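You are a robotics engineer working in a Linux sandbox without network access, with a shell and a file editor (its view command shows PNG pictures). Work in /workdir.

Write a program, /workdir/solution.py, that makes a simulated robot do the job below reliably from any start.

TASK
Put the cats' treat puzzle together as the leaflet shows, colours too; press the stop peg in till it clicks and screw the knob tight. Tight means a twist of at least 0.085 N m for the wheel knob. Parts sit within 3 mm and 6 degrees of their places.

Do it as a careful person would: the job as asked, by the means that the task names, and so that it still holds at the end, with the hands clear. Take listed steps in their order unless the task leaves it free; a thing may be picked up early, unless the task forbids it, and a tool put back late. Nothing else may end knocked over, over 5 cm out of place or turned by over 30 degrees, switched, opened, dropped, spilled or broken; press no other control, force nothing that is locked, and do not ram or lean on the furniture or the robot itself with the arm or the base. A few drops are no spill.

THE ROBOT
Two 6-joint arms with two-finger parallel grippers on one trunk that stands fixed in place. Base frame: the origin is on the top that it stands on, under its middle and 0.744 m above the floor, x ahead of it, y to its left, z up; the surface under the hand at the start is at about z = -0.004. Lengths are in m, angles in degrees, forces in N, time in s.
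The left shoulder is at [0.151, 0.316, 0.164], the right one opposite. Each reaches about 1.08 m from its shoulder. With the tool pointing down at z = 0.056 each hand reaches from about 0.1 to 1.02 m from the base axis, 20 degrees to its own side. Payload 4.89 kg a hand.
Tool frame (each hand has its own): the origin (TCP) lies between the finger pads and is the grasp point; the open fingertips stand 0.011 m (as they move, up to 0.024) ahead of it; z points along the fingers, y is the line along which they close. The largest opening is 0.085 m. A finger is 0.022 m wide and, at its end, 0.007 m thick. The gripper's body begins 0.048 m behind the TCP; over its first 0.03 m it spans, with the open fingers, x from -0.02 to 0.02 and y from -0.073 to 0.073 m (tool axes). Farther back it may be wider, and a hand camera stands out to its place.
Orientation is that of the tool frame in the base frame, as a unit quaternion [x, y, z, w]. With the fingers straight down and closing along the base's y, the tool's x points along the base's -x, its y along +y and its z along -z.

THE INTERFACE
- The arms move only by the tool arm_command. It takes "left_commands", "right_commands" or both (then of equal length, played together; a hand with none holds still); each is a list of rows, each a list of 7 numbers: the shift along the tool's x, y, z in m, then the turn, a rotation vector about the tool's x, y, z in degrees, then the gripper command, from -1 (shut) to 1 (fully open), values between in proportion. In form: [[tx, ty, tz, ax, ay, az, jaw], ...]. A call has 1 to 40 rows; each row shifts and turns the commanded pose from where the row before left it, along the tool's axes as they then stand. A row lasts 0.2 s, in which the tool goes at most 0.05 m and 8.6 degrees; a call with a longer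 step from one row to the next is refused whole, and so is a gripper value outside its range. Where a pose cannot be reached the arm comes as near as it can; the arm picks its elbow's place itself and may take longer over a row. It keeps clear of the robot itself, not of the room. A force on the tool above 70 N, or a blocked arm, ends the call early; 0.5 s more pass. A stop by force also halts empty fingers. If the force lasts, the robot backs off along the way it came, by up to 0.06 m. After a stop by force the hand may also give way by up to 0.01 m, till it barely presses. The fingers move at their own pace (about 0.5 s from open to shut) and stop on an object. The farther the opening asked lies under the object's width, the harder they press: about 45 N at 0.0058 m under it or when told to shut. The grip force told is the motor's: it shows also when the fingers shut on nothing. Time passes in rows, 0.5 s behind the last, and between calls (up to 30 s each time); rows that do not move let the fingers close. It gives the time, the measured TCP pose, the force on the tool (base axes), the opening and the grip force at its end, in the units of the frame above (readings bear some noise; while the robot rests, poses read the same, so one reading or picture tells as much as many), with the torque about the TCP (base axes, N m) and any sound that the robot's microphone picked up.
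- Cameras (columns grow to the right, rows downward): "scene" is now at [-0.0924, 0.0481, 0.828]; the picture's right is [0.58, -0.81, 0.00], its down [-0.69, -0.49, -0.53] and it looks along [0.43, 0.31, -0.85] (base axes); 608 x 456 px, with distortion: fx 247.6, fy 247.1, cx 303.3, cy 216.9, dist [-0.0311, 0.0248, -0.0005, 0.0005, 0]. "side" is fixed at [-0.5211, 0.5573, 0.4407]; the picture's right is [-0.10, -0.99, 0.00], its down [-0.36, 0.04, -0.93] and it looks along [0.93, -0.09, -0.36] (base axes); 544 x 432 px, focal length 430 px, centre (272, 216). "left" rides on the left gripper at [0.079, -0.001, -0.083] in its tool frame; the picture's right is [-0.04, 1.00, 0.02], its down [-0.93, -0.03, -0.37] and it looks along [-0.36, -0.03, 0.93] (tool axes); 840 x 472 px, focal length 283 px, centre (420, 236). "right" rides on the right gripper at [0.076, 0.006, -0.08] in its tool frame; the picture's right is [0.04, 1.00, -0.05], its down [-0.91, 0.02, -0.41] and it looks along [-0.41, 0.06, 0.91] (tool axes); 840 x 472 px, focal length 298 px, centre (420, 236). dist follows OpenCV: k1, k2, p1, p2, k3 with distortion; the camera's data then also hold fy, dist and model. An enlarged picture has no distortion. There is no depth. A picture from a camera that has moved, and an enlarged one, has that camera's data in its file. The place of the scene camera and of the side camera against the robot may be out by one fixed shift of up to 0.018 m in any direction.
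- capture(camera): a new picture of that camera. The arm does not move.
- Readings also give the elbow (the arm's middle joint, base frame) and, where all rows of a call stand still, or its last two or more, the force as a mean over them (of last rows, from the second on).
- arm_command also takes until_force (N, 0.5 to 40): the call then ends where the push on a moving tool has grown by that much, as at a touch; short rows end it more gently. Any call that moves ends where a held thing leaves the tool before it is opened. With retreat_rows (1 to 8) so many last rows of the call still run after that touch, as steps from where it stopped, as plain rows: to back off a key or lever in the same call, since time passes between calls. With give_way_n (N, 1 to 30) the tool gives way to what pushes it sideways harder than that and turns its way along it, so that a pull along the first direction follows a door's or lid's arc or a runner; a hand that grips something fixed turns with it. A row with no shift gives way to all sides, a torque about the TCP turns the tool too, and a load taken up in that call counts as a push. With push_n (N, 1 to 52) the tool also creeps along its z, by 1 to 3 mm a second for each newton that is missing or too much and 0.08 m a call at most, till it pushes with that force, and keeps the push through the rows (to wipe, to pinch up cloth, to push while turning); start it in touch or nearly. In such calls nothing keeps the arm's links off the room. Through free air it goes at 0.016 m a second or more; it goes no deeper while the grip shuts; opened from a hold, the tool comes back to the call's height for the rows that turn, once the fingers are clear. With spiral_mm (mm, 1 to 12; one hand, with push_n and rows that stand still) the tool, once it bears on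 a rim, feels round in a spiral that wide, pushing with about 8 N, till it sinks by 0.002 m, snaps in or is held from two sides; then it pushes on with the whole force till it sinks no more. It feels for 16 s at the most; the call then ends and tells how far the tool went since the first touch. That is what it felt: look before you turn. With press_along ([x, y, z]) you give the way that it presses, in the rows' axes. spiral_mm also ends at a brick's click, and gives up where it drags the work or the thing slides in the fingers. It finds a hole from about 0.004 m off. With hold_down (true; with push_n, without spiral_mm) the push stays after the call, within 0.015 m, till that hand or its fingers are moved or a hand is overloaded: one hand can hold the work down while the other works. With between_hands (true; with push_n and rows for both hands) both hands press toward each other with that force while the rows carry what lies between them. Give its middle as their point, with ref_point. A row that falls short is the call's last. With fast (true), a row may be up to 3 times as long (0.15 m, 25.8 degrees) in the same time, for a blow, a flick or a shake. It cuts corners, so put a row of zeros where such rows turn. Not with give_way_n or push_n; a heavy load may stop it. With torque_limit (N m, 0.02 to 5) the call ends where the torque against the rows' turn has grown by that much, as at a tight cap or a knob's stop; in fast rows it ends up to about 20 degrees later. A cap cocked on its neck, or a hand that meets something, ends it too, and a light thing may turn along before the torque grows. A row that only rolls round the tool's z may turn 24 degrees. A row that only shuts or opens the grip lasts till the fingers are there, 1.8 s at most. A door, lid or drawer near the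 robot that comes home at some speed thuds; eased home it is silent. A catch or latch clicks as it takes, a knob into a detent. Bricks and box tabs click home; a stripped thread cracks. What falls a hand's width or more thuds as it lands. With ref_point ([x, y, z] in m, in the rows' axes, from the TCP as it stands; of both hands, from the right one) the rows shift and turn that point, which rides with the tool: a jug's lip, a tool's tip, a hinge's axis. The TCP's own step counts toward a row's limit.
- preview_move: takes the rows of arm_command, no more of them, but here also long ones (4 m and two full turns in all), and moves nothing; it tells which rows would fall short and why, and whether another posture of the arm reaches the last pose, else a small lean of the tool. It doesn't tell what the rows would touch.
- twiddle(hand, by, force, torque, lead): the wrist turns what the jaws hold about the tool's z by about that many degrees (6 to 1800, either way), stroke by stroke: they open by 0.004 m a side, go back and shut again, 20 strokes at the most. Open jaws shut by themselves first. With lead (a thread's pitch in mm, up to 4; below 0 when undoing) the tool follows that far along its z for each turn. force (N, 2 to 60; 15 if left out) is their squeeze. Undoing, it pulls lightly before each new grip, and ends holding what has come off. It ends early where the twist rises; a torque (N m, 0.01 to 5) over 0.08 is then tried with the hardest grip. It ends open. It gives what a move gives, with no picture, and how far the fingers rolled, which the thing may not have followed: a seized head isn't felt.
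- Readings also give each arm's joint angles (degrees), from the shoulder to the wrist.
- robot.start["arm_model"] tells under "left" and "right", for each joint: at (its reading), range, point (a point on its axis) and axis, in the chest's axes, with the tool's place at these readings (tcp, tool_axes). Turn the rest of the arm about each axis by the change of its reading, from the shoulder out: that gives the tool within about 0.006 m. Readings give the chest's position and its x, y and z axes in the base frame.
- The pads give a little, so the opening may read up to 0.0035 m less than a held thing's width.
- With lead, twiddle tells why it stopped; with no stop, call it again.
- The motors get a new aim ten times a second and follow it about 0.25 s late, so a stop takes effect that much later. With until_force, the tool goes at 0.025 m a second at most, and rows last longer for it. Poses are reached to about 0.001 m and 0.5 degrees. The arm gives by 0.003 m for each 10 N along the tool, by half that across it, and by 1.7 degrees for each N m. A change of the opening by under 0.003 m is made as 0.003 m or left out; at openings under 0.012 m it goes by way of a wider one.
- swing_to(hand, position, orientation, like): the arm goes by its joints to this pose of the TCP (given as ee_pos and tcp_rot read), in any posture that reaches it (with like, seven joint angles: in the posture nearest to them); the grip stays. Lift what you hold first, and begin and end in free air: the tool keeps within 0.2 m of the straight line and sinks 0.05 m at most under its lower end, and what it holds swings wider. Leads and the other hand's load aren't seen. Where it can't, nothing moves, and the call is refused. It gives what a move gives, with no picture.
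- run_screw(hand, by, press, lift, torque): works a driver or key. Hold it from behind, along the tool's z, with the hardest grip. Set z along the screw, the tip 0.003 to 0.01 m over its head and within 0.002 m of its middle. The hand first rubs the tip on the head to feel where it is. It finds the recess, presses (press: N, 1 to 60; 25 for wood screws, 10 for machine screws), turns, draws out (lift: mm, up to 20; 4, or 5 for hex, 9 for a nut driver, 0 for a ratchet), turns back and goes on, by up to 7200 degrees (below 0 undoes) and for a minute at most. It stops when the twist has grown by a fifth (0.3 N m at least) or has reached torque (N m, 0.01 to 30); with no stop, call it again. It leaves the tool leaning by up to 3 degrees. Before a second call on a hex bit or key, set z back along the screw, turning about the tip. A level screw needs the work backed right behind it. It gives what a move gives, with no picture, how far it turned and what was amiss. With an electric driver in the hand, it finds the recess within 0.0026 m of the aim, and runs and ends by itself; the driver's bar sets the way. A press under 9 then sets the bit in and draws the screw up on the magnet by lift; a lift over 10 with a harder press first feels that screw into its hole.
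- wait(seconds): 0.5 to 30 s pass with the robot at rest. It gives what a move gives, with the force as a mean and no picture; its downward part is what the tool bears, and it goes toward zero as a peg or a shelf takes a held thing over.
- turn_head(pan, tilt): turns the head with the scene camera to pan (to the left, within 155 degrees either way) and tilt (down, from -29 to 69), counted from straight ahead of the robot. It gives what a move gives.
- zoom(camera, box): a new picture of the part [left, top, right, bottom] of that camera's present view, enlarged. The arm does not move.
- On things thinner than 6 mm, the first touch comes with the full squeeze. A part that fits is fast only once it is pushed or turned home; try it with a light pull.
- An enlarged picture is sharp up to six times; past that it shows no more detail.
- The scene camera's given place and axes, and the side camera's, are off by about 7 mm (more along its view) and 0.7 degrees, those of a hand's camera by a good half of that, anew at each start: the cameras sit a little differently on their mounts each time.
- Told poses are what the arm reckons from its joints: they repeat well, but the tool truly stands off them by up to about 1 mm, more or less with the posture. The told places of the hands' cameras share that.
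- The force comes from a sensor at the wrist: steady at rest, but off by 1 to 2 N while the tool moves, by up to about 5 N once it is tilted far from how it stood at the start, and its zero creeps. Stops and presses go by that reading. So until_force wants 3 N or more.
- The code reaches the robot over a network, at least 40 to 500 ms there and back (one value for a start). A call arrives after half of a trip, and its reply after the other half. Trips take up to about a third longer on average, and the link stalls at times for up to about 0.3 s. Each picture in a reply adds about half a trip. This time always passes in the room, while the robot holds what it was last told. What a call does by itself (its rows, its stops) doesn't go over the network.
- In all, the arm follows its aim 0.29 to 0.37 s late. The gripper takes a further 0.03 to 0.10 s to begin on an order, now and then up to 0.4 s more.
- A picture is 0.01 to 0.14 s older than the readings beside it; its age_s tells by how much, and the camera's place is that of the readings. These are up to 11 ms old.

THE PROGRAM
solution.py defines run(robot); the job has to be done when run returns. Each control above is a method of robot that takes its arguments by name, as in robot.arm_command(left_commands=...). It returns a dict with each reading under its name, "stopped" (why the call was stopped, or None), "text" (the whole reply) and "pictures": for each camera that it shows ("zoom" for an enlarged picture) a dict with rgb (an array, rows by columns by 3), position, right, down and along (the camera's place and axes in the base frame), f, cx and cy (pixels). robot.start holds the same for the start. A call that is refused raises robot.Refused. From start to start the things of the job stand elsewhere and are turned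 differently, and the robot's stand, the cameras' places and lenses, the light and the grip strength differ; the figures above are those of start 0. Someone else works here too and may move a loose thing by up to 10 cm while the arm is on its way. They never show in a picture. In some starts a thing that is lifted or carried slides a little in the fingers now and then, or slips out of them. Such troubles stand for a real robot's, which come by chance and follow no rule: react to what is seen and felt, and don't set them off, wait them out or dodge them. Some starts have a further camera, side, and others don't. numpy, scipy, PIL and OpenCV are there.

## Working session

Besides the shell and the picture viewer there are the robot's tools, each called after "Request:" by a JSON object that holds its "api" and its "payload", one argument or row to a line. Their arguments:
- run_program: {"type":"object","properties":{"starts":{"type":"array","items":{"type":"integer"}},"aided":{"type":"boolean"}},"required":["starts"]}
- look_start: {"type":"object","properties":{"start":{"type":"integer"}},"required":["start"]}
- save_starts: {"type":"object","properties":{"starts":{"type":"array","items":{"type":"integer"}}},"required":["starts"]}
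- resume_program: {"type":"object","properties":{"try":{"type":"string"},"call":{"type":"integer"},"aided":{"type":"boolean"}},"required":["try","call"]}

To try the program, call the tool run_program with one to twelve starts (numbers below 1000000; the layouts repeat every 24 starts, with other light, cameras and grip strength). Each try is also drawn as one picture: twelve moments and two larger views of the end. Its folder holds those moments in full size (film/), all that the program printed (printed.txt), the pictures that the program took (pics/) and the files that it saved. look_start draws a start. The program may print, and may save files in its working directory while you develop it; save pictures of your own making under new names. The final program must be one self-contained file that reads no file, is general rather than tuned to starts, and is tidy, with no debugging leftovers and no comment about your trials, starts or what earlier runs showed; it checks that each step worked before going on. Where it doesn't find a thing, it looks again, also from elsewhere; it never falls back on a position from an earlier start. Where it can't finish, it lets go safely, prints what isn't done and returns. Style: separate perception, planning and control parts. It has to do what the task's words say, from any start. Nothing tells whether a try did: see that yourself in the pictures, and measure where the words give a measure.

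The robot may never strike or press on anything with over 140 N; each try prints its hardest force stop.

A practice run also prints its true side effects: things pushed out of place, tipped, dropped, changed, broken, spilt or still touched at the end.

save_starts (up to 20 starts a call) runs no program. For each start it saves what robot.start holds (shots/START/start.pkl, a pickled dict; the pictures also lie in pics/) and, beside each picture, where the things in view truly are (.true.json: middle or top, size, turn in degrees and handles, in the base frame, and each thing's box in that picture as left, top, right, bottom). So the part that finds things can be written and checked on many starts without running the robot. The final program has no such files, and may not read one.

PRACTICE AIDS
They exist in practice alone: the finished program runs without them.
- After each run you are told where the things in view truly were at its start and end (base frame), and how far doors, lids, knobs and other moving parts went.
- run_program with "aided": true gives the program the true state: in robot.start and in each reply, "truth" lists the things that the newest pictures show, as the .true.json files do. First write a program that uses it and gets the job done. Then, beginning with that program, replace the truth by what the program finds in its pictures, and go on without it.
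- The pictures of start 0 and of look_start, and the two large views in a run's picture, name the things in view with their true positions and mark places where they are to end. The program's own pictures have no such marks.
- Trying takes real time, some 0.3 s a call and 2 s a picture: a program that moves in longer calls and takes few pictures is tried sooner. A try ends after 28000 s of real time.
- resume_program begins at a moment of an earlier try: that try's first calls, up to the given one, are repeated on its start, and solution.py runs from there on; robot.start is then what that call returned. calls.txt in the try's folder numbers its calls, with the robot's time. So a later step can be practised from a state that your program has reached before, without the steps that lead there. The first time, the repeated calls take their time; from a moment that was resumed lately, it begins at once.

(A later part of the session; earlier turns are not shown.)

```bash
cd /workdir && ls && wc -l src/*.py && cat build.py && cat src/67*.py
```

```text
a.txt
aid.py
an_probe.py
b.txt
base.py
build.py
cmp.py
dev.py
ed.py
ev.py
j2.py
judge.py
lay.py
lg.sh
lint.py
mont.py
pics
runs
rv.py
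shots
solution.py
src
start0
t_black.py
t_cal.py
t_coarse.py
t_col.py
t_dims.py
t_edge.py
t_fit.py
t_insp.py
t_plan.py
t_prev.py
t_scan.py
t_spot.py
t_track.py
tr.py
ut.py
x_arm.py
x_data.py
x_fine.py
x_log.py
x_mech.py
x_prev.py
x_probe.py
x_side.py
x_test.py
    93 src/00_head.py
   179 src/10_model.py
   175 src/20_view.py
   144 src/22_board.py
   131 src/23_leaflet.py
   271 src/24_parts.py
    82 src/40_kin.py
   226 src/41_space.py
   262 src/44_plan.py
   129 src/60_control.py
    68 src/61_camera.py
    42 src/63_rig.py
   182 src/65_observer.py
   325 src/67_fitter.py
   127 src/80_job.py
  2436 total
import glob,sys
txt=''.join(open(f).read() for f in sorted(glob.glob('src/*.py')))
if len(sys.argv)==1: txt=''.join(l for l in txt.splitlines(True) if '# DEV' not in l)
for f in sys.argv[1:]: txt+='\n\n'+open(f).read()
open('solution.py','w').write(txt.rstrip()+'\n')
compile(txt,'solution.py','exec')
PEG_PUSHES = (20, 35, 45, 52)                 # N
THREAD_PITCH = 1.0                            # mm
KNOB_SQUEEZES = (2.5, 2.5, 2.5, 4, 4, 6, 9)   # N; light, so that the board does not turn along once the knob is down
KNOB_TORQUE = 0.2                             # N m; the 0.085 that the job asks for, and what the sensor may be off by


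@dataclass
class Hold:
    """A part in the hand."""
    part: Part
    grip: Grip
    in_tool: np.ndarray


class Handler:
    """Takes parts, carries them and sets them down, with whichever hand suits."""

    def __init__(self, rig, observer):
        self.rig, self.observer, self.scene = rig, observer, rig.scene
        self.arm, self.hold = rig.left, None
        self.close_in = False    # whether the hand is down among the things
        self.aims = []           # the tool poses that were aimed for
        self.shunned = []        # those at which something went wrong

    def lose(self, part, why):
        self.observer.forget(part)
        raise Setback(f"the {part.name} {why}")

    def way_in(self, arm, tools, choosy):
        """A way to the stand-off from the first of some tool poses, from which the arm gets to them all; or None."""
        if choosy and any(np.less(gap(tools[0], other), (0.01, 12)).all() for other in self.shunned):
            return None
        return self.rig.way_to(arm, tools[0] @ STAND_OFF, [tool @ pose(Z * 0.004 * choosy) for tool in tools])

    def approach(self, part, frames, grips, play, landing=None):
        """Brings a hand to its stand-off from the first of grips(space) that gets along some frames and to landing."""
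        rig = self.rig
        for arm, choosy in itertools.product((rig.left, rig.right), (True, False)):
            for grip in grips(rig.space(arm, part)):
                rig.park(rig.other(arm))
                self.arm = arm
                if not (rig.cameras[arm].calibrated or self.observer.calibrate(arm)):
                    raise Setback(f"the {arm.name} camera could not be calibrated")
                arm.asked_opening = grip.width + play
                ends = [] if landing is None else [grip.at(landing), shifted(grip.at(landing), -Z * 0.004)]
                if ends and not self.way_in(arm, ends, choosy):
                    continue
                way = self.way_in(arm, [frame @ grip.tool for frame in frames], choosy)
                if way:
                    self.aims.append(frames[0] @ grip.tool)
                    arm.follow(way)
                    return grip
        return None

    def reach(self, tool):
        self.close_in = True
        self.arm.follow(straight(self.arm.tool, tool @ pose(-0.035 * Z), 0.02))
        self.arm.settle(tool)

    def let_go(self):
        """Opens the jaws if they grip, and draws the hand back to its stand-off."""
        self.hold, self.close_in = None, True
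        if self.arm.squeezing and self.arm.opening > 0.002:
            self.arm.set_jaws(self.arm.opening + PLAY[1])
        self.arm.follow(straight(self.arm.tool, self.arm.tool @ STAND_OFF, 0.015))
        self.close_in = False

    def take(self, part, grips, landing=None):
        """Takes a part with one of grips(space); tells whether a hand can get to one."""
        planned = part.frame
        grip = self.approach(part, [planned], grips, PLAY[0], landing)
        if grip is None:
            return False
        arm = self.arm
        for radius, move in ((0.012, self.reach), (0.004, arm.settle)):
            if not self.observer.inspect(arm, part, radius) and self.observer.could_see(arm, part):
                self.lose(part, "is not where it was")
            if np.greater(gap(part.frame, planned), (0.005, 6)).any():
                raise Setback(f"the {part.name} has moved")
            move(part.frame @ grip.tool)
        arm.set_jaws(0.0 if part.shape is PEG else grip.width - 0.008)
        if abs(arm.opening - grip.width + 0.001) > 0.0035:
            arm.set_jaws(grip.width + PLAY[0])
            self.lose(part, "is not between the fingers")
        in_tool = inverse(arm.tool) @ part.frame
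        self.hold = Hold(part, grip, shifted(in_tool, -Y * in_tool[1, 3]))
        part.fitted, part.sunk = False, 0.0
        arm.follow([shifted(arm.tool, Z * LIFT)])
        self.rise_over_board()
        return True

    def held(self):
        """The held part, where it is now."""
        part = self.hold.part
        part.frame = self.arm.tool @ self.hold.in_tool
        if self.arm.opening < self.arm.asked_opening + 0.002:
            self.hold, self.close_in = None, self.arm.tool[2, 3] < self.scene.board[2, 3] + 0.08
            self.lose(part, "slipped out of the fingers")
        return part

    def rise_over_board(self):
        """Lifts a held part straight up if it is among the board's fittings."""
        place = apply(inverse(self.scene.board), self.held().position)
        if (np.abs(place[:2]) < BOARD_SIZE[:2] / 2 * self.scene.scale).all() and place[2] < 0.035:
            self.arm.follow(straight(self.arm.tool, shifted(self.arm.tool, Z * (0.04 - place[2])), 0.005))

    def check_hold(self):
        """Measures how the part sits in the fingers; tells whether that is still as it was taken."""
        part, tool = self.held(), self.arm.tool
        seen, firm = fit_in_hand(self.observer.close_up(self.arm, part, 0.012), part, self.scene.scale, tool)
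        self.hold.in_tool = inverse(tool) @ seen.frame
        self.held()
        return firm

    def set_down_poses(self, place):
        """Yields tool poses that put the held part on a place so that the left hand can easily take it again."""
        arm, hold, scale, part = self.arm, self.hold, self.scene.scale, self.hold.part
        space, later = self.rig.space(arm, part), self.rig.space(self.rig.left, part)
        axes = set_down_axes(hold.in_tool, hold.grip.lean, heading(arm.tool[:3, 1]) - 90)
        frames = np.array([resting(part.shape, scale, place, turn(Z, spin) @ axes) for spin in SPINS])
        merits = merit(space, pose(Z * 0.008) @ frames @ inverse(hold.in_tool), arm.opening + PLAY[1])
        for frame in best_of(frames, merits + 1 - np.abs(wrap(SPINS)) / 200, 8 if hold.grip.lean else 1):
            if is_handy(later, scale, replace(part, frame=frame if hold.grip.lean else pose(place))):
                yield frame @ inverse(hold.in_tool)

    def carry_aside(self):
        """Takes the held part to over a bare and handy spot of the table; gives that spot."""
        arm, rig, tries = self.arm, self.rig, 0
        for place in spare_places(self.scene, self.hold.part, arm.tool[:3, 3]):
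            goal = next(self.set_down_poses(place), None)
            way = goal is not None and rig.way_to(arm, shifted(goal, Z * 0.1) @ pose(-0.05 * X), [goal], self.held())
            if way:
                arm.follow(way)
                self.check_hold()
                tries += 1
                if is_bare(self.observer.past_parts(rig.cameras[arm].look()), place) or tries > 5:
                    rig.travel(arm, shifted(goal, Z * 0.05), self.held())
                    return place
        raise Setback(f"there is no room to put the {self.hold.part.name} down")

    def set_aside(self):
        """Puts the held part down on the table, as upright as the grip allows."""
        arm, hold, part, place = self.arm, self.hold, self.hold.part, self.carry_aside()
        axes = set_down_axes(hold.in_tool, hold.grip.lean, heading(arm.tool[:3, 1]) - 90)
        goal = resting(part.shape, self.scene.scale, place, axes) @ inverse(hold.in_tool)
        room = self.rig.space(arm, part).room([goal], arm.opening)[0]
        arm.settle(shifted(goal, Z * 0.02))
        arm.feel(shifted(goal, -Z * np.clip(room - 0.002, -0.01, 0.008)), 3.0)
        self.held()
        if not hold.grip.lean:
            part.frame = upright([*part.position[:2], place[2]], yaw_of(part.frame))
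        self.let_go()
        if not self.observer.inspect(arm, part, 0.016):
            self.lose(part, "did not stay as it was put")

    def get_clear(self):
        """Leaves the hand empty and in free air, whatever it was doing."""
        if self.hold:
            self.rise_over_board()
            self.set_aside()
        elif self.close_in:
            self.let_go()


class Fitter(Handler):
    """Sets parts into the board and fastens them."""

    def __init__(self, rig, observer):
        super().__init__(rig, observer)
        self.clicks_before = 0

    def tool_for(self, frame):
        return frame @ upright(0 * Z, self.hold.grip.yaw) @ inverse(self.hold.in_tool)

    def lower(self, goal, forces):
        """Lets the held part down to a tool pose, stopping at each of the forces; tells how far it stays above."""
        arm = self.arm
        for force in forces:
            arm.feel(shifted(goal, -Z * MM), force)
            if arm.tool[2, 3] < goal[2, 3] + 0.0015 or arm.force[2] > 35:
                break
        short = arm.tool[2, 3] - goal[2, 3]
        arm.ease()
        return short

    def line_up(self, step):
        """Brings the held part to just over its mouth, measuring both it and the board on the way down."""
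        arm, scene = self.arm, self.scene
        self.aims.append(self.tool_for(step.landing(scene)))
        for _ in range(3):
            for height in (LINE_UP_HEIGHT, step.mouth + HOVER):
                landing = step.landing(scene)
                goal = shifted(self.tool_for(landing), Z * (height * scene.scale + (scene.board - landing)[2, 3]))
                self.rig.travel(arm, goal, self.held())
                if not self.observer.track_board(arm, self.held()):
                    break
                if not self.check_hold():
                    raise Setback(f"the {step.name} slid in the fingers")
            else:
                return
        raise Setback("the board does not stay put")

    def insert(self, step):
        """Carries the held part to the board and sets it into its place."""
        arm, scene = self.arm, self.scene
        self.line_up(step)
        depth = (scene.on_board(step.place, step.mouth) - step.landing(scene))[2, 3]
        goal, self.clicks_before = self.tool_for(step.landing(scene)), self.rig.link.clicks
        arm.settle(shifted(goal, Z * (depth + 0.003)))
        short = self.lower(goal, np.arange(4, {PEG: 25, KNOB: 9, SLIDER: 9}.get(step.shape, 17), 4).tolist())
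        if short > {SLIDER: 0.005, PEG: 0.003, KNOB: 0.003}.get(step.shape, 0.002):
            raise Setback(f"the {step.name} does not go in")
        self.held()
        self.hold = None
        step.note(scene, step.landing(scene))
        if step.shape is KNOB:
            self.turn_knob(step.part, 360, KNOB_SQUEEZES[0])
        self.let_go()

    def come_to(self, part, way, grips, play):
        """Brings a hand to its stand-off from a part that is to go some way on the board, and measures the board."""
        scene, on_board = self.scene, inverse(self.scene.board) @ np.array(way)
        for _ in range(3):
            grip = self.approach(part, scene.board @ on_board,
                                 lambda space: grips(space, scene.scale, scene.board @ on_board), play)
            if grip is None:
                raise Setback(f"the {part.name} cannot be reached")
            if self.observer.track_board(self.arm):
                return grip
        raise Setback("the board does not stay put")

    def slide_home(self, step):
        """Pushes a slider along the track with the jaws loosely round its knob."""
        scene, part = self.scene, step.part
        part.frame = part.frame @ upright(0 * Z, 180 * (gap(part.frame, scene.board)[1] > 90))
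        way = [part.frame] + straight(part.frame, step.seat(scene) @ pose(-0.003 * X), 0.03)
        grip = self.come_to(part, way, cages, PLAY[1])
        arm, seat = self.arm, step.seat(scene)
        if not self.observer.inspect(arm, part):
            self.lose(part, "is not in the track")
        offset = inverse(seat) @ part.frame
        if not part.sunk and (abs(offset[1, 3]) > 0.0025 or abs(yaw_of(offset)) > 5):
            part.fitted = False
            raise Setback(f"the {part.name} is not in line with the track")
        start = seat @ pose(X * offset[0, 3])
        self.reach(start @ grip.tool)
        arm.set_jaws(grip.width + 0.004)
        pushing = pose(-X * np.sign(offset[0, 3]) * (arm.opening - grip.width) / 2) @ grip.tool
        blocked = any(arm.feel(stop @ pushing, 5.0, 0.0025) for stop in straight(start, seat, 0.05))
        step.note(scene, seat @ pose(X * blocked * (inverse(seat) @ arm.tool @ inverse(pushing))[0, 3]))
        arm.settle(part.frame @ grip.tool)
        arm.set_jaws(grip.width + PLAY[1])
        self.let_go()
        if blocked:
            raise Setback(f"the {part.name} sticks in the track")

    def touch_top(self, step, push=0.0):
        """Sets the shut fingertips on a part, so that they could push on it; gives the tool's pose once it is home."""
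        top = step.top(self.scene)
        grip = self.come_to(step.part, [top, shifted(top, -Z * push * ARM_GIVE)], presses, 0.0)
        arm, home, self.close_in = self.arm, step.top(self.scene) @ grip.tool, True
        arm.set_jaws(0.0)
        arm.follow(straight(arm.tool, shifted(home, Z * 0.022), 0.015))
        arm.settle(shifted(home, Z * 0.012))
        if not arm.feel(shifted(home, -Z * 0.004), 3.0):
            self.lose(step.part, "is not at its place")
        return home

    def press_home(self, step):
        """Presses on the peg until it clicks."""
        home, arm, link = self.touch_top(step, max(PEG_PUSHES)), self.arm, self.rig.link
        for push in PEG_PUSHES:
            arm.command([arm.tool] * 8, push_n=push, press_along=(-arm.tool[2, :3]).tolist())
            if link.clicks > self.clicks_before:
                break
        arm.ease()
        arm.follow([shifted(arm.tool, Z * 0.004)])
        arm.feel(shifted(home, -Z * 0.004), 3.0)
        proud = arm.tool[2, 3] - home[2, 3]
        self.let_go()
        if proud > (0.003 if link.clicks > self.clicks_before else 0.0015):
            raise Setback("the stop peg does not click home")
        step.note(self.scene, step.seat(self.scene))

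    def turn_knob(self, knob, degrees, squeeze):
        """Turns the knob stroke by stroke, as far as it goes with a squeeze."""
        sunk = self.arm.twiddle(degrees, squeeze, THREAD_PITCH) / 360 * THREAD_PITCH * MM
        lowest = self.scene.on_board(STUD, AXLE_HEIGHT)[2, 3]
        knob.frame = shifted(knob.frame, -Z * min(sunk, knob.position[2] - lowest))

    def tighten(self, knob, squeeze):
        """Runs the knob on down, then twists it slowly with a hard grip; tells whether it is tight."""
        arm, wrist, width = self.arm, self.arm.angles[5], KNOB.grip_width * self.scene.scale
        self.turn_knob(knob, 900, squeeze)
        arm.set_jaws(width - 0.008)
        tight = arm.twist(24, KNOB_TORQUE)
        arm.set_jaws(width + PLAY[1])
        if not tight:
            arm.unwind(wrist)
        return tight

    def reach_knob(self, knob):
        grip = self.come_to(knob, [knob.frame], twists, PLAY[1])
        if not self.observer.inspect(self.arm, knob, 0.004):
            self.lose(knob, "is not on its stud")
        self.reach(knob.frame @ grip.tool)

    def screw_tight(self, step):
        """Turns the knob down its thread until it is tight, and feels whether it is all the way down."""
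        self.reach_knob(step.part)
        tight = any(self.tighten(step.part, squeeze) for squeeze in KNOB_SQUEEZES)
        self.let_go()
        if not tight:
            raise Setback("the knob does not get tight")
        home = self.touch_top(step)
        proud = self.arm.tool[2, 3] - home[2, 3]
        self.let_go()
        if proud > 0.003:
            step.note(self.scene, shifted(step.seat(self.scene), Z * proud))
            self.reach_knob(step.part)
            self.turn_knob(step.part, -540, 60)
            raise Setback("the knob binds on its thread")
        step.note(self.scene, step.seat(self.scene))
```

```bash
cd /workdir && cat src/60*.py && cat x_test.py && cat x_arm.py
```

```text
# ======================================================================================
# Control
# ======================================================================================

ARM_GIVE = 0.0003    # m for each N along the tool


class Link:
    """The robot, together with its newest readings."""

    def __init__(self, robot):
        self.robot, self.readings = robot, dict(robot.start)
        self.clicks = 0

    def call(self, name, **arguments):
        try:
            reply = getattr(self.robot, name)(**arguments)
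        except self.robot.Refused as refusal:
            raise Setback(f"{name} was refused: {refusal}") from refusal
        self.readings.update(reply)
        self.clicks += bool(re.search(r"heard:.*(snap|click)", reply["text"]))
        return reply


class Arm:
    """Moves one arm and reads its sensors."""

    def __init__(self, link, name):
        self.link, self.name = link, name
        chest = np.array(link.readings["chest position"])
        self.body = Body(Kinematics(link.readings["arm_model"][name], chest))
        self.asked_opening = WIDE_OPEN

    def _reading(self, what):
        return np.array(self.link.readings[f"{self.name}_{what}"], float)

    @property
    def tool(self):
        return pose(self._reading("ee_pos"), Rotation.from_quat(self._reading("tcp_rot")).as_matrix())

    @property
    def angles(self):
        return np.delete(self._reading("joint angles"), 2)

    @property
    def opening(self):
        return float(self._reading("opening"))

    @property
    def squeezing(self):
        return self._reading("grip_force") > 3

    @property
    def force(self):
        return self._reading("force")

    @property
    def torque(self):
        """What resists a roll of the tool about its z."""
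        return -self._reading("ft_torque") @ self.tool[:3, 2]

    def _rows(self, poses):
        jaw = float(np.clip(2 * self.asked_opening / WIDE_OPEN - 1, -1, 1))
        steps = [inverse(a) @ b for a, b in zip([self.tool] + poses, poses)]
        return [[*step[:3, 3].tolist(), *Rotation.from_matrix(step[:3, :3]).as_rotvec(degrees=True).tolist(), jaw]
                for step in steps]

    def command(self, poses, **guards):
        return self.link.call("arm_command", **{f"{self.name}_commands": self._rows(poses)}, **guards)

    def can_follow(self, poses, then=()):
        """Asks the robot whether it would get along these poses without meeting itself."""
        stride = -(-len(poses) // (40 - len(then)))
        rows = self._rows(poses[::-1][::stride][::-1] + list(then))
        return "fall short" not in self.link.call("preview_move", **{f"{self.name}_commands": rows})["text"]

    def follow(self, poses):
        """Goes along poses through free air."""
        for first in range(0, len(poses), 36):
            stretch = poses[first:first + 36]
            reply = self.command(straight(self.tool, stretch[0], 0.048, 8.4) + stretch[1:])
            distance, angle = gap(self.tool, stretch[-1])
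            if reply["stopped"] or distance > 0.008 or angle > 3:
                raise Setback(f"the {self.name} arm stopped short: {reply['stopped']}")

    def settle(self, goal):
        """Goes straight and slowly to a pose close by, and corrects what is left over."""
        for _ in range(3):
            if self.command(straight(self.tool, goal, 0.005, 2.0), until_force=8)["stopped"]:
                raise Setback(f"the {self.name} hand was stopped: {self.link.readings['stopped']}")
            distance, angle = gap(self.tool, goal)
            if distance < 0.0008 and angle < 0.6:
                return
        if distance > 0.002 or angle > 1.5:
            raise Setback(f"the {self.name} hand does not get to its place")

    def feel(self, goal, force, step=0.001):
        """Creeps toward a pose until it meets a force; tells whether it met one."""
        step = max(step, gap(self.tool, goal)[0] / 39)
        return bool(self.command(straight(self.tool, goal, step, 2.0), until_force=force)["stopped"])

    def ease(self):
        """Takes back as much of a downward push as the arm has given under it."""
        if self.force[2] > 3:
            self.command(straight(self.tool, shifted(self.tool, Z * self.force[2] * ARM_GIVE), 0.003))

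    def set_jaws(self, opening):
        self.asked_opening = opening
        self.command([self.tool] * 2)

    def twiddle(self, degrees, squeeze, pitch):
        """Rolls a thing along its thread until the twist is as much as the squeeze bears; gives the angle rolled."""
        reply = self.link.call("twiddle", hand=self.name, by=degrees, force=squeeze, torque=0.008 * squeeze,
                               lead=float(np.sign(degrees) * pitch))
        self.asked_opening = self.opening
        return np.sign(degrees) * abs(reply["fingers rolled"])

    def unwind(self, wrist):
        """Rolls the tool until the last joint stands at an angle."""
        spin = (wrist - self.angles[5]) * self.body.kinematics.side
        self.follow([self.tool @ upright(0 * Z, angle) for angle in np.linspace(0, spin, int(abs(spin) / 15) + 2)])

    def twist(self, degrees, torque):
        """Rolls the tool slowly until it meets about a torque; tells whether it met one."""
        before, poses = self.torque, [self.tool @ upright(0 * Z, angle) for angle in np.linspace(0, degrees, 41)[1:]]
        stopped = self.command(poses, torque_limit=torque)["stopped"] or ""
        return "torque grew" in stopped or self.torque - before > 0.85 * torque


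def run(robot):
    robot.start.setdefault('arm_model',ARM)
    link=Link(robot);arm=Arm(link,'left');arm.asked_opening=arm.opening
    arm.settle(arm.tool@pose(Z*0.072))
    arm.set_jaws(0.0)
    print(arm.tool[:3,3],arm.force,arm._reading('grip_force'))
    for p in (20,35,45,52,52):
        r=arm.command([arm.tool]*8,push_n=p,press_along=(-arm.tool[2,:3]).tolist())
        print(p,arm.tool[:3,3],arm.force,(r['stopped'] or '')[:80],*re.findall('heard.*',r['text']))
        if link.clicks: break
    arm.ease();arm.set_jaws(0.03)
    arm.follow([shifted(arm.tool,Z*0.03)])
ARM={'left': {'at': [-40.99, -22.89, 0.0, 110.5, 87.64, 90.0, -41.03], 'range': [[-170.0, 170.0], [-95.0, 112.0], [0.0, 0.0], [2.0, 164.0], [-66.0, 273.0], [-170.0, 170.0], [-175.0, 175.0]], 'point': [[0.06, 0.42, 0.0], [0.1505, 0.3158, 0.0], [0.1505, 0.3158, 0.0], [-0.0602, 0.3063, 0.3916], [0.2355, 0.5632, 0.4079], [0.3188, 0.4674, 0.4079], [0.3943, 0.533, 0.3079]], 'axis': [[0.0, 0.0, -1.0], [-0.656, 0.7548, 0.0], [0.0, 0.0, 0.0], [-0.656, 0.7548, 0.0], [0.656, -0.7548, 0.0], [0.7548, 0.656, 0.0005], [-0.0003, -0.0003, 1.0]], 'slides': [False, False, False, False, False, False, False], 'tcp': [0.3943, 0.533, 0.1659], 'tool_axes': [[-1.0, 0.0006, -0.0003], [0.0006, 1.0, 0.0003], [0.0003, 0.0003, -1.0]]}, 'right': {'at': [39.3, 19.69, 0.0, 70.95, 90.63, 89.98, 39.27], 'range': [[-170.0, 170.0], [-95.0, 112.0], [0.0, 0.0], [2.0, 164.0], [-66.0, 273.0], [-170.0, 170.0], [-175.0, 175.0]], 'point': [[0.06, -0.42, 0.0], [-0.0274, -0.3132, 0.0], [-0.0274, -0.3132, 0.0], [0.1664, -0.3239, 0.4002], [0.4697, -0.0756, 0.3958], [0.3893, 0.0226, 0.3958], [0.4666, 0.086, 0.2958]], 'axis': [[0.0, 0.0, 1.0], [-0.6333, 0.7739, 0.0], [0.0, 0.0, 0.0], [-0.6333, 0.7739, 0.0], [0.6333, -0.7739, 0.0], [-0.7739, -0.6333, 0.0002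], [-0.0005, 0.0002, -1.0]], 'slides': [False, False, False, False, False, False, False], 'tcp': [0.4666, 0.086, 0.1537], 'tool_axes': [[-1.0, -0.0004, 0.0005], [-0.0004, 1.0, 0.0002], [-0.0005, 0.0002, -1.0]]}}
```

```bash
cd /workdir && cat src/80*.py && cat src/44*.py && cat x_log.py ed.py lg.sh
```

```text
# ======================================================================================
# The job
# ======================================================================================

ATTEMPTS = 8
MISHAPS = (Setback, ValueError, IndexError, RuntimeError, cv2.error)    # also those of a picture that defies fitting


class Job:
    """Works through the leaflet's steps, checking each one."""

    def __init__(self, robot):
        self.rig = Rig(robot)
        self.observer = Observer(self.rig)
        self.fitter = Fitter(self.rig, self.observer)
        self.scene, self.steps = self.rig.scene, []

    def prepare(self):
        self.observer.get_bearings()
        self.steps = assembly_steps(*self.observer.read_leaflet())
        self.observer.search(self.scene.board[:3, 3], 0.45, lambda: not self.observer.missing(), 10)

    def likely_stages(self, step):
        """The step's part at each point of the board to which it may have got, be it by a fall."""
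        others = [other for other in self.steps if other.shape is step.shape and not other.done]
        return [replace(part, colour=step.colour, fitted=other.colour == step.colour)
                for other in (others if step.place in WELLS else [step]) for part in other.stages(self.scene)]

    def locate(self, step):
        """Gives the step a part; if one of its kind is missing, looks for that first."""
        scene, observer, taken = self.scene, self.observer, [other.part for other in self.steps]
        if step.part in scene.parts:
            return
        about, spread = (step.part.position, 0.12) if step.part else (scene.board[:3, 3], 0.45)
        observer.search(about, spread, lambda: (step.shape, step.colour) not in observer.missing(), 8, True,
                        self.likely_stages(step))
        spare = [part for part in scene.parts if part not in taken and step.can_use(scene, part)]
        if not spare:
            raise Setback(f"no {step.name} is to be seen")
        step.part = max(spare, key=lambda part: part.fitted + part.sure)

    def fetch(self, step):
        """Takes the step's part; if it lies toppled, or no grip suits both ends of its way, moves it first."""
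        fitter, part, scale, landing = self.fitter, step.part, self.scene.scale, step.landing(self.scene)
        for _ in range(3):
            if not part.toppled and fitter.take(part, lambda space: transfers(space, scale, part, landing), landing):
                return
            if not fitter.take(part, lambda space: (rightings if part.toppled else transfers)(space, scale, part)):
                break
            fitter.set_aside()
        fitter.lose(part, "cannot be taken")

    def check_seat(self, step):
        """Looks whether the part sits at its place."""
        arm, part = self.fitter.arm, step.part
        self.observer.track_board(arm)
        if not self.observer.inspect(arm, part, 0.008):
            self.fitter.lose(part, "is not at its place")
        if not step.is_seated(self.scene):
            part.fitted = part.shape in (SLIDER, PEG, KNOB)
            raise Setback(f"the {part.name} sits off its place")

    def carry_out(self, step):
        fitter = self.fitter
        self.locate(step)
        if not step.part.fitted:
            self.fetch(step)
            fitter.insert(step)
        fastenings = {SLIDER: fitter.slide_home, PEG: fitter.press_home, KNOB: fitter.screw_tight}
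        if step.shape in fastenings:
            fastenings[step.shape](step)
        self.check_seat(step)

    def complete(self, step):
        step.done, self.fitter.aims, self.fitter.shunned = False, [], []
        for _ in range(ATTEMPTS):
            try:
                self.fitter.get_clear()
                self.carry_out(step)
            except MISHAPS as mishap:
                print(f"{step.name}: {mishap}")
                self.fitter.shunned += self.fitter.aims[-1:]
            else:
                step.done = True
                return
        raise Setback(f"the {step.name} could not be fitted")

    def disturbed(self):
        """Looks over the whole puzzle; gives the steps whose parts are free to move and are no longer in place."""
        arm, observer = self.rig.left, self.observer
        steps = [step for step in self.steps if step.shape in (SLIDER, DOME)]
        self.rig.park(self.rig.right)
        for tool in itertools.chain(*calibration_poses(self.rig.space(arm), self.scene)):
            with suppress(Setback):
                observer.look_from(arm, tool)
                observer.track_board(arm)
                steps = [step for step in steps
                         if not (observer.inspect(arm, step.part, 0.004) and step.is_seated(self.scene))]
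            if not steps:
                break
        return steps

    def assemble(self):
        self.prepare()
        for step in self.steps:
            self.complete(step)
        for step in self.disturbed():
            self.complete(step)

    def stand_down(self):
        with suppress(*MISHAPS):
            self.fitter.get_clear()
        for arm in (self.fitter.arm, self.rig.other(self.fitter.arm)):
            with suppress(*MISHAPS):
                self.rig.park(arm)


def run(robot):
    job = Job(robot)
    try:
        job.assemble()
    except MISHAPS as mishap:
        print(f"Stopped: {mishap}.")
    finally:
        job.stand_down()
    undone = [step.name for step in job.steps if not step.done] if job.steps else ["the whole puzzle"]
    print(f"Not done: {', '.join(undone)}." if undone else "The puzzle is together.")
# ======================================================================================
# Planning: steps and grips
# ======================================================================================

WIDE_OPEN = 0.085
STAND_OFF = pose(-0.07 * Z)      # from a grip back to where the hand looks at the part
LIFT = 0.008                     # how far a part is lifted straight off the table
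LINE_UP_HEIGHT, HOVER = 60, 14   # mm over the board, and then over its mouth, at which a part is lined up
SPINS = np.arange(0.0, 360.0, 15.0)
TILTS = (0, 15, -15, 30, -30, 45, -45, 60)
KNOB_STROKE = 210                # degrees through which the hand swings as it turns the knob
PLAY = (0.016, 0.008)            # how much wider than a part the jaws stand to take it, and to let it go


@dataclass(eq=False)
class Step:
    """One part and its place on the board; heights are those of its foot over the board, in mm."""
    shape: Shape
    colour: str
    place: tuple
    height: float    # once it is home
    mouth: float     # where it first meets what takes it
    part: Part = None
    done: bool = False

    @property
    def name(self):
        return f"{self.colour} {self.shape.name}"

    def seat(self, scene):
        return scene.on_board(self.place, self.height)

    def top(self, scene):
        """The middle of the part's top once it is home."""
        return scene.on_board(self.place, self.height + self.shape.height)

    def landing(self, scene):
        """Where the hand sets the part down."""
        if self.shape is SLIDER:
            return scene.on_board(TRACK_ENTRY)
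        heights = {PEG: -CATCH_DEPTH, KNOB: AXLE_HEIGHT + THREAD_LENGTH}
        return scene.on_board(self.place, heights.get(self.shape, self.height))

    def sunk_at(self, scene, frame):
        """How many mm of the part are out of sight when it has got as far as frame."""
        if self.shape is SLIDER:
            return RAIL_HEIGHT if gap(frame, self.landing(scene))[0] > 0.04 else 0.0
        return 0.0 if self.place == STUD else self.mouth - (frame - scene.board)[2, 3] / scene.scale

    def stages(self, scene):
        """The part as it would be at points of its way from its landing to its seat."""
        frames = [self.landing(scene)] * (self.shape is SLIDER) + straight(self.landing(scene), self.seat(scene), 0.025)
        return [Part(self.shape, self.colour, frame, fitted=True, sunk=self.sunk_at(scene, frame)) for frame in frames]

    def can_use(self, scene, part):
        """Whether a part is of the right kind, and either loose or already on its way to this place."""
        return part.name == self.name and (not part.fitted or any(gap(part.frame, stage.frame)[0] < 0.025
                                                                  for stage in self.stages(scene)))

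    def is_seated(self, scene):
        offset = inverse(self.seat(scene)) @ self.part.frame
        distance = abs(offset[0, 3]) if self.part.in_track else np.linalg.norm(offset[:2, 3])
        return distance < 0.0022 and (self.shape is not WHEEL or abs(yaw_of(offset)) < 4)

    def note(self, scene, frame):
        """Records how far the part has got on the board."""
        self.part.frame, self.part.fitted, self.part.sunk = frame, True, self.sunk_at(scene, frame)


def assembly_steps(slider_colours, dome_colours):
    """The steps in the leaflet's order."""
    rim = CUP.height - WELL_DEPTH
    return ([Step(SLIDER, colour, stop, 0.0, 0.0) for colour, stop in zip(slider_colours, SLIDER_STOPS)]
            + [Step(PEG, "black", PEG_HOLE, -PEG_DEPTH, 0.0)]
            + [Step(CUP, "steel", well, -WELL_DEPTH, 0.0) for well in WELLS]
            + [Step(DOME, colour, well, rim - DOME_DEPTH, rim) for colour, well in zip(dome_colours, WELLS)]
            + [Step(WHEEL, "green", STUD, 0.0, STUD_HEIGHT), Step(KNOB, "black", STUD, AXLE_HEIGHT, STUD_HEIGHT)])


def grip_on(shape, scale, spin, tilt):
    """The tool's pose in the frame of a part that it grips across its axis."""
    axes, slant = downward(spin, tilt), np.sin(np.radians(tilt))
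    aside = 0.008 * np.clip(slant / 0.7, -1, 1)
    tips = Z * (shape.grip_low * scale + (0.011 - abs(aside)) * abs(slant)) + axes[:, 0] * aside
    return pose(tips - axes[:, 2] * fingertip(shape.grip_width * scale), axes)


def load_spheres(part_in_tool, shape, scale):
    """Rows of x, y, z, radius in the tool frame that outline a held part."""
    points = np.vstack([ring(shape.radius - 4, 4, count=10), ring(shape.radius / 2.5, 4, count=4),
                        ring(shape.grip_width / 2 - 4, shape.height - 4, count=6)])
    return np.c_[apply(part_in_tool, points * scale), np.full(len(points), 4 * scale)]


def merit(space, tools, opening):
    """How well the arm can work at each tool pose; negative where it cannot."""
    tools = np.array(tools)
    on_the_way = np.vstack([tools, tools @ pose(-0.03 * Z), tools @ STAND_OFF, pose(Z * LIFT) @ tools])
    room = space.room(on_the_way, opening).reshape(4, -1).min(0)
    angles = np.nan_to_num(space.kinematics.solve(tools))
    ease = np.clip(space.kinematics.slack(angles), 0, 25) / 25 + (180 - np.abs(angles[:, 5])) / 900
    wide = np.clip(space.gaps(tools, opening)[:, :len(space.tall)].min(1), 0, 0.05) / 0.05
    return np.where(room > 0, np.minimum(room, 0.005) / 0.005 + ease + wide, -100.0)


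def best_of(choices, merits, count=3):
    return [choices[k] for k in np.argsort(merits)[::-1][:count] if merits[k] > 0]


@dataclass
class Grip:
    """How a part is taken."""
    tool: np.ndarray     # in the part's frame
    width: float
    yaw: float = 0.0     # how the part is to be turned against its landing
    lean: float = 0.0    # how it is to lean if it is put down on the table

    def at(self, landing):
        """The tool's pose when the part is on its landing."""
        return landing @ upright(0 * Z, self.yaw) @ self.tool


def with_strokes(merits):
    """For each of the spins, the least merit that the hand meets as it turns the knob from there."""
    return np.min([np.roll(merits, k) for k in range(int(KNOB_STROKE / SPINS[1]) + 1)], axis=0)


def transfers(space, scale, part, landing=None):
    """Yields grips with which an arm can take an upright part and set it down on landing, the most upright first."""
    width, yaws = part.shape.grip_width * scale, SPINS[None] - SPINS[:, None]
    screwed = part.shape is KNOB and landing is not None
    for tilt in (0,) if screwed else TILTS:
        grips = np.array([grip_on(part.shape, scale, spin, tilt) for spin in SPINS])
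        merits = merit(space, part.frame @ grips, width + PLAY[0])[:, None]
        if landing is not None and merits.max() > 0:
            ends = merit(space, landing @ grips, width + PLAY[1])
            askew = yaws % (part.shape.period or SPINS[1]) != 0
            merits = merits + (with_strokes(ends) if screwed else ends) - 100 * askew
        for k in best_of(range(len(SPINS)), merits.max(1)):
            end = merits[k].argmax()
            merits[:, end] -= 1
            yield Grip(grips[k], width, yaws[k, end])


def twists(space, scale, way):
    """Yields grips from which an arm can turn the knob on its stud."""
    width, grips = KNOB.grip_width * scale, np.array([grip_on(KNOB, scale, spin, 0) for spin in SPINS])
    for grip in best_of(grips, with_strokes(merit(space, way[0] @ grips, width + PLAY[1])), 6):
        yield Grip(grip, width)


def grip_across(part, scale, axes):
    """The grip with the given tool axes across a part's widest section, as far from its foot as the ground allows."""
    points = apply(part.frame, part.shape.points * scale)
    across = points @ axes[:, 1]
    width = np.ptp(across)
    middle = (points[across > across.max() - 0.0008].mean(0) + points[across < across.min() + 0.0008].mean(0)) / 2
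    for aside in np.linspace(0.007, -0.007, 8) * np.sign(round(axes[:, 0] @ part.frame[:3, 2], 1)):
        tips = middle + axes @ (aside, 0, 0.005)
        if tips[2] - 0.011 * abs(axes[2, 0]) > points[:, 2].min() + 0.002:
            break
    return Grip(inverse(part.frame) @ pose(tips - axes[:, 2] * fingertip(width), axes), width)


def rightings(space, scale, part):
    """Yields grips with which an arm can stand a toppled part up, or lay it on its side if it is upside down.

    After them come those that only serve to move it as it lies.
    """
    def possible(spins, tilt):
        grips = [grip_across(part, scale, downward(spin, tilt)) for spin in spins]
        return best_of(grips, merit(space, [part.frame @ grip.tool for grip in grips], grips[0].width + PLAY[0]))
    lean, others = lean_of(part.frame), []
    spins, aim = (SPINS, 90.0) if lean > 160 else (heading(part.frame[:3, 2]) + np.array([0, 180]), 0.0)
    for tilt in (45, 60, -30, -45, 30, 0, 15, -15):
        for grip in possible(spins, tilt):
            grip.lean = aim
            if lean_of(set_down_axes(inverse(grip.tool), aim)) < aim + part.shape.tipping + 5:
                yield grip
            else:
                others.append((abs(tilt), replace(grip, lean=lean)))
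    yield from (grip for _, grip in sorted(others, key=lambda other: other[0]))
    yield from (replace(grip, lean=lean) for grip in possible(spins + 90, 0))


def set_down_axes(part_in_tool, lean, yaw=0.0):
    """The axes of a held part when the tool, at some yaw, tilts it as near to a lean as it can."""
    upright_at = np.degrees(np.arctan2(part_in_tool[0, 2], -part_in_tool[2, 2]))
    tilt = np.clip(upright_at - lean * np.sign(upright_at), min(TILTS), max(TILTS))
    end_to_end = abs(part_in_tool[1, 2]) > 0.5
    return downward(yaw, 0.0 if end_to_end else tilt) @ part_in_tool[:3, :3]


def is_handy(space, scale, part):
    """Whether an arm could easily take a part from above or, if it is toppled, stand it up."""
    if part.toppled:
        return sum(grip.lean < lean_of(part.frame) - 30 for grip in rightings(space, scale, part)) >= 2
    grips = np.array([grip_on(part.shape, scale, spin, 0) for spin in SPINS[::3]])
    return (merit(space, part.frame @ grips, part.shape.grip_width * scale + PLAY[0]) > 0).mean() > 0.7


def cages(space, scale, way):
    """Yields grips that cage a slider's knob from the front and the back all along its way, the most upright first."""
    for tilt in TILTS:
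        grips = [grip_on(SLIDER, scale, spin, tilt) for spin in (90, 270)]
        merits = [merit(space, way @ grip, SLIDER.grip_width * scale + PLAY[1]).min() for grip in grips]
        yield from (Grip(grip, SLIDER.grip_width * scale) for grip in best_of(grips, merits))


def presses(space, _, way):
    """Yields grips that put the shut fingertips on a top face, the most upright first."""
    for tilt in (0, 8, -8, 16, -16, 25, -25):
        corner = np.array([-0.009 * np.sign(tilt), 0, fingertip(0.0)])
        grips = np.array([pose(axes=downward(spin, tilt)) @ pose(-corner) for spin in SPINS])
        yield from (Grip(grip, 0.0) for grip in best_of(grips, merit(space, way[0] @ grips, 0.0)))


def spare_places(scene, part, near):
    """Places on the table with room for a part and for the fingers round it, the nearest first."""
    ticks = np.arange(-0.42, 0.43, 0.035)
    places = np.array([(x, y, 0) for x in ticks for y in ticks]) + scene.on_board((0, 0), -BOARD_SIZE[2])[:3, 3]
    spare = box(scene.board, BOARD_SIZE * [0.5, 0.5, 2] * scene.scale)(places)
    spare = np.minimum(spare, scene.from_edge(places) - 0.04)
    for other in scene.parts:
        if other is not part:
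            spare = np.minimum(spare, np.linalg.norm(places - other.position, axis=1) - other.shape.radius * MM)
    places = places[spare > part.shape.radius * MM + 0.025]
    return places[np.argsort(np.linalg.norm(places - near, axis=1))]


def calibration_poses(space, scene):
    """Groups of tool poses from which to see the board; in the first one, only the wrist's roll differs."""
    kinematics, middle = space.kinematics, scene.board[:3, 3]
    outward = unit((middle - kinematics.base) * [1, 1, 0])
    for out, high in itertools.product((0, 0.04, 0.08, -0.04, 0.12, -0.1, -0.18, -0.26, -0.34), (0.15, 0.2, 0.28)):
        angles = np.repeat(kinematics.solve(pose(middle + outward * out + Z * high, downward(0))), 4, axis=0)
        angles[:, 5] = 135, 45, -45, -135
        rolls = kinematics.skeleton(np.nan_to_num(angles))[1]
        if space.room(rolls, WIDE_OPEN).min() > 0.02:
            axes = [downward(yaw_of(scene.board) + spin, tilt) for spin, tilt in ((0, 35), (90, 0), (180, 35))]
            singles = [pose(middle + outward * out - a[:, 2] * (high - 0.03), a) for a in axes]
            return [list(rolls)] + [[tool] for tool, room in zip(singles, space.room(singles, WIDE_OPEN))
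                                    if room > 0.02]
    raise Setback("the board cannot be seen from near enough")


def reading_poses(space, scene):
    """Tool poses from which to read the leaflet's plan."""
    middle = leaflet_plan(scene)[0][:3, 3]
    tools = [pose(middle, downward(yaw_of(scene.leaflet) + spin, tilt)) @ pose(-Z * distance)
             for distance in (0.25, 0.35) for spin, tilt in ((90, -15), (90, 0), (50, -25), (130, -25), (-90, 30))]
    return [tool for tool, room in zip(tools, space.room(tools, WIDE_OPEN)) if room > 0.015]


def lookouts(space):
    """Tool poses from which to look over the table."""
    tools = [space.tucked(azimuth, height, reach, roll) for azimuth in range(-120, 121, 20)
             for height, reach in ((0.28, 0.22), (0.18, 0.32), (0.28, 0.42), (0.18, 0.52), (0.25, 0.66))
             for roll in (-150, -75, 0, 75, 150)]
    return [tool for tool, room in zip(tools, space.room(tools, WIDE_OPEN)) if room > 0.025]


# ---- dev logging
import pickle as _pk, time as _time, traceback as _tb
np.set_printoptions(precision=2, suppress=True, linewidth=200)
_LOG = open('log.txt', 'w'); _S = {'n': 0, 'pic': 0, 'job': None, 'looks': [], 'truth': None, 'tr': []}
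def _log(*a):
    j = _S['job']
    print('[%d|%.0fs|cpu%.0f]' % (_S['n'], j.rig.link.readings['time_s'] if j else 0, _time.process_time()), *a, file=_LOG, flush=True)
def _tru(p, T=None):
    sc = _S['job'].scene; T = T or _S['truth']
    if not T: return 'sc %.2f' % p.score
    c = [t for t in T if t['name'].endswith(p.shape.name.split()[-1]) and (p.colour in t['name'] or p.shape not in (SLIDER, DOME))]
    if not c: return 'not in truth sc %.2f' % p.score
    t = min(c, key=lambda t: np.linalg.norm(t['centre'] - p.middle(sc.scale)))
    return 'err %s yaw %.1f tilt %s/%.1f sc %.2f' % ((p.middle(sc.scale) - t['centre']) / MM, wrap(yaw_of(p.frame) - t['yaw'], p.shape.period) if p.shape.period else 0, t.get('tilt'), lean_of(p.frame), p.score)
_call = Link.call
def _c(self, name, **kw):
    _S['n'] += 1
    r = _call(self, name, **kw)
    if r.get('truth') is not None and name in ('capture', 'zoom'):
        _S['truth'] = r['truth']
    extra = [l[:150] for l in r['text'].split('\n') if l.startswith(('heard', 'stopped', 'fingers'))]
    if name == 'preview_move' and 'fall short' in r['text']: extra = [r['text'][:200].replace('\n', ' ')]
    if extra or 'push_n' in kw:
        h = 'right' if 'right_commands' in kw or kw.get('hand') == 'right' else 'left'
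        _log('     ', name, {k: v for k, v in kw.items() if 'comm' not in k and k != 'press_along'}, r.get(h + '_ee_pos'), 'F', r.get(h + '_force'), 'tq %.2f' % r[h + '_ft_torque'][2] if 'torque' in str(kw.keys()) else '', 'open', r.get(h + '_opening'), [e.replace('the force on the tool changed by as much as was asked', 'FORCE')[:110].split('; the comm')[0] for e in extra])
    return r
Link.call = _c
def _snap():
    j = _S['job']
    if not j: return None
    sc = j.scene
    return dict(table=sc.table, scale=sc.scale, board=sc.board, leaflet=sc.leaflet, leaflet_width=sc.leaflet_width, edges=sc.edges,
                parts=[(p.shape.name, p.colour, p.frame.copy(), p.score, p.fitted, p.sunk) for p in sc.parts])
_look = HandCamera.look
def _l(self, at=None):
    v = _look(self, at)
    rd = self.arm.link.readings
    _S['looks'].append(dict(n=_S['n'], by=[f.name for f in _tb.extract_stack()[-7:-1] if not f.name.startswith('_')], told=v.told, mount=self.mount.copy(), focal=v.focal, centre=v.centre, size=v.size,
        clear=np.packbits(v.clear), scene=_snap(), tool=self.arm.tool, opening=self.arm.opening, truth=rd.get('truth'), arm=self.arm.name))
    return v
HandCamera.look = _l
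def _wrap(cls, name, after=None):
    f = getattr(cls, name)
    def _g(self, *a, **k):
        d = ' '.join(x.name for x in a if isinstance(x, (Part, Step, Arm)))
        if after is None: _log('>', name, d)
        r = f(self, *a, **k)
        if after: _log('  ', name, d, after(self, r, *a))
        return r
    setattr(cls, name, _g)
for _n in 'take insert set_aside slide_home press_home screw_tight touch_top'.split(): _wrap(Fitter, _n)
for _n in 'get_bearings search'.split(): _wrap(Observer, _n)
_wrap(Job, 'complete')
_wrap(Job, 'disturbed', lambda s, r: [x.name for x in r])
def _bt(self):
    b = [t for t in _S['truth'] or [] if t['name'] == 'puzzle board']
    return 'err %s %.1f' % ((self.scene.board[:2, 3] - b[0]['centre'][:2]) / MM, wrap(yaw_of(self.scene.board) - b[0]['yaw'])) + ' z %.1f' % ((self.scene.table - b[0]['foot_top_z'][0]) / MM) if b else ''
_wrap(Observer, 'calibrate', lambda s, r, *a: '%s scale %.4f %s' % (r, s.scene.scale / MM, _bt(s)))
_wrap(Observer, 'read_leaflet', lambda s, r: r)
_wrap(Observer, 'track_board', lambda s, r, *a: '%s %s' % (r, _bt(s)))
_wrap(Observer, 'inspect', lambda s, r, arm, p, *a: '%s %s' % (r, _tru(identify.last)))
_wrap(Observer, 'scan', lambda s, r, arm, *a: '%s missing %s' % (arm.tool[:3, 3], [c + ' ' + k.name for k, c in s.missing()]))
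_wrap(Fitter, 'check_hold', lambda s, r: '%s grip %s %s open %.1f' % (r, s.arm._reading('grip_force'), _tru(s.hold.part), (s.arm.opening - s.hold.grip.width) / MM))
_wrap(Fitter, 'lower', lambda s, r, *a: 'short %.1f' % (r / MM))
_wrap(Fitter, 'approach', lambda s, r, *a: 'None' if r is None else '%s tilt %.0f' % (s.arm.name, 180 - lean_of(s.arm.tool)))
_wrap(Job, 'check_seat', lambda s, r, st: 'off %s %.1f' % ((inverse(st.seat(s.scene)) @ st.part.frame)[:3, 3] / MM, yaw_of(inverse(st.seat(s.scene)) @ st.part.frame)))
_idf = identify
def identify(view, guesses, scale, radius):
    r = _idf(view, guesses, scale, radius)
    if _tb.extract_stack()[-2].name == 'examine' and (not r or r.score < 0.8 or r.toppled): _log('      identify', bool(r), identify.last.name, identify.last.position, _tru(identify.last))
    return r
_fih = fit_in_hand
def fit_in_hand(view, part, scale, tool):
    r = _fih(view, part, scale, tool); _log('      in hand: expected', _tru(part), '| fit', _tru(r[0]), r[1]); return r
_cal = calibrate
def calibrate(*a, **k):
    r = _cal(*a, **k); _log('      agreement', np.array(r[2])); return r
_si = Setback.__init__
def _sb(self, *a): _si(self, *a); _log('!! SETBACK', *a)
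Setback.__init__ = _sb
_ji = Job.__init__
def _j(self, robot): _ji(self, robot); _S['job'] = self
Job.__init__ = _j
_run = run
def run(robot):
    try: _run(robot)
    except Exception: _log(_tb.format_exc()); print(_tb.format_exc()[-600:])
    _pk.dump(_S['looks'], open('looks.pkl', 'wb')); _log('end'); _LOG.close()
def sub(f,a,b,n=1):
    import glob
    f=f if '.' in f else glob.glob(f'src/{f}*')[0]
    t=open(f).read(); assert t.count(a)>=1,(f,a); open(f,'w').write(t.replace(a,b,n))

def between(f,a,b,new):
    import glob
    f=glob.glob(f'src/{f}*')[0];t=open(f).read();i=t.index(a);j=t.index(b,i) if b else len(t)
    open(f,'w').write(t[:i]+new+t[j:])
cut -c1-230 | sed 's/stopped in row/row/; s/ (left hand)//; s/|cpu[0-9]*//; s/arm_command//; s/until_force/uf/; s/ left / /; s/  */ /g' | grep -v -e '> search' -e 'check_hold  *True' -e preview_move
```

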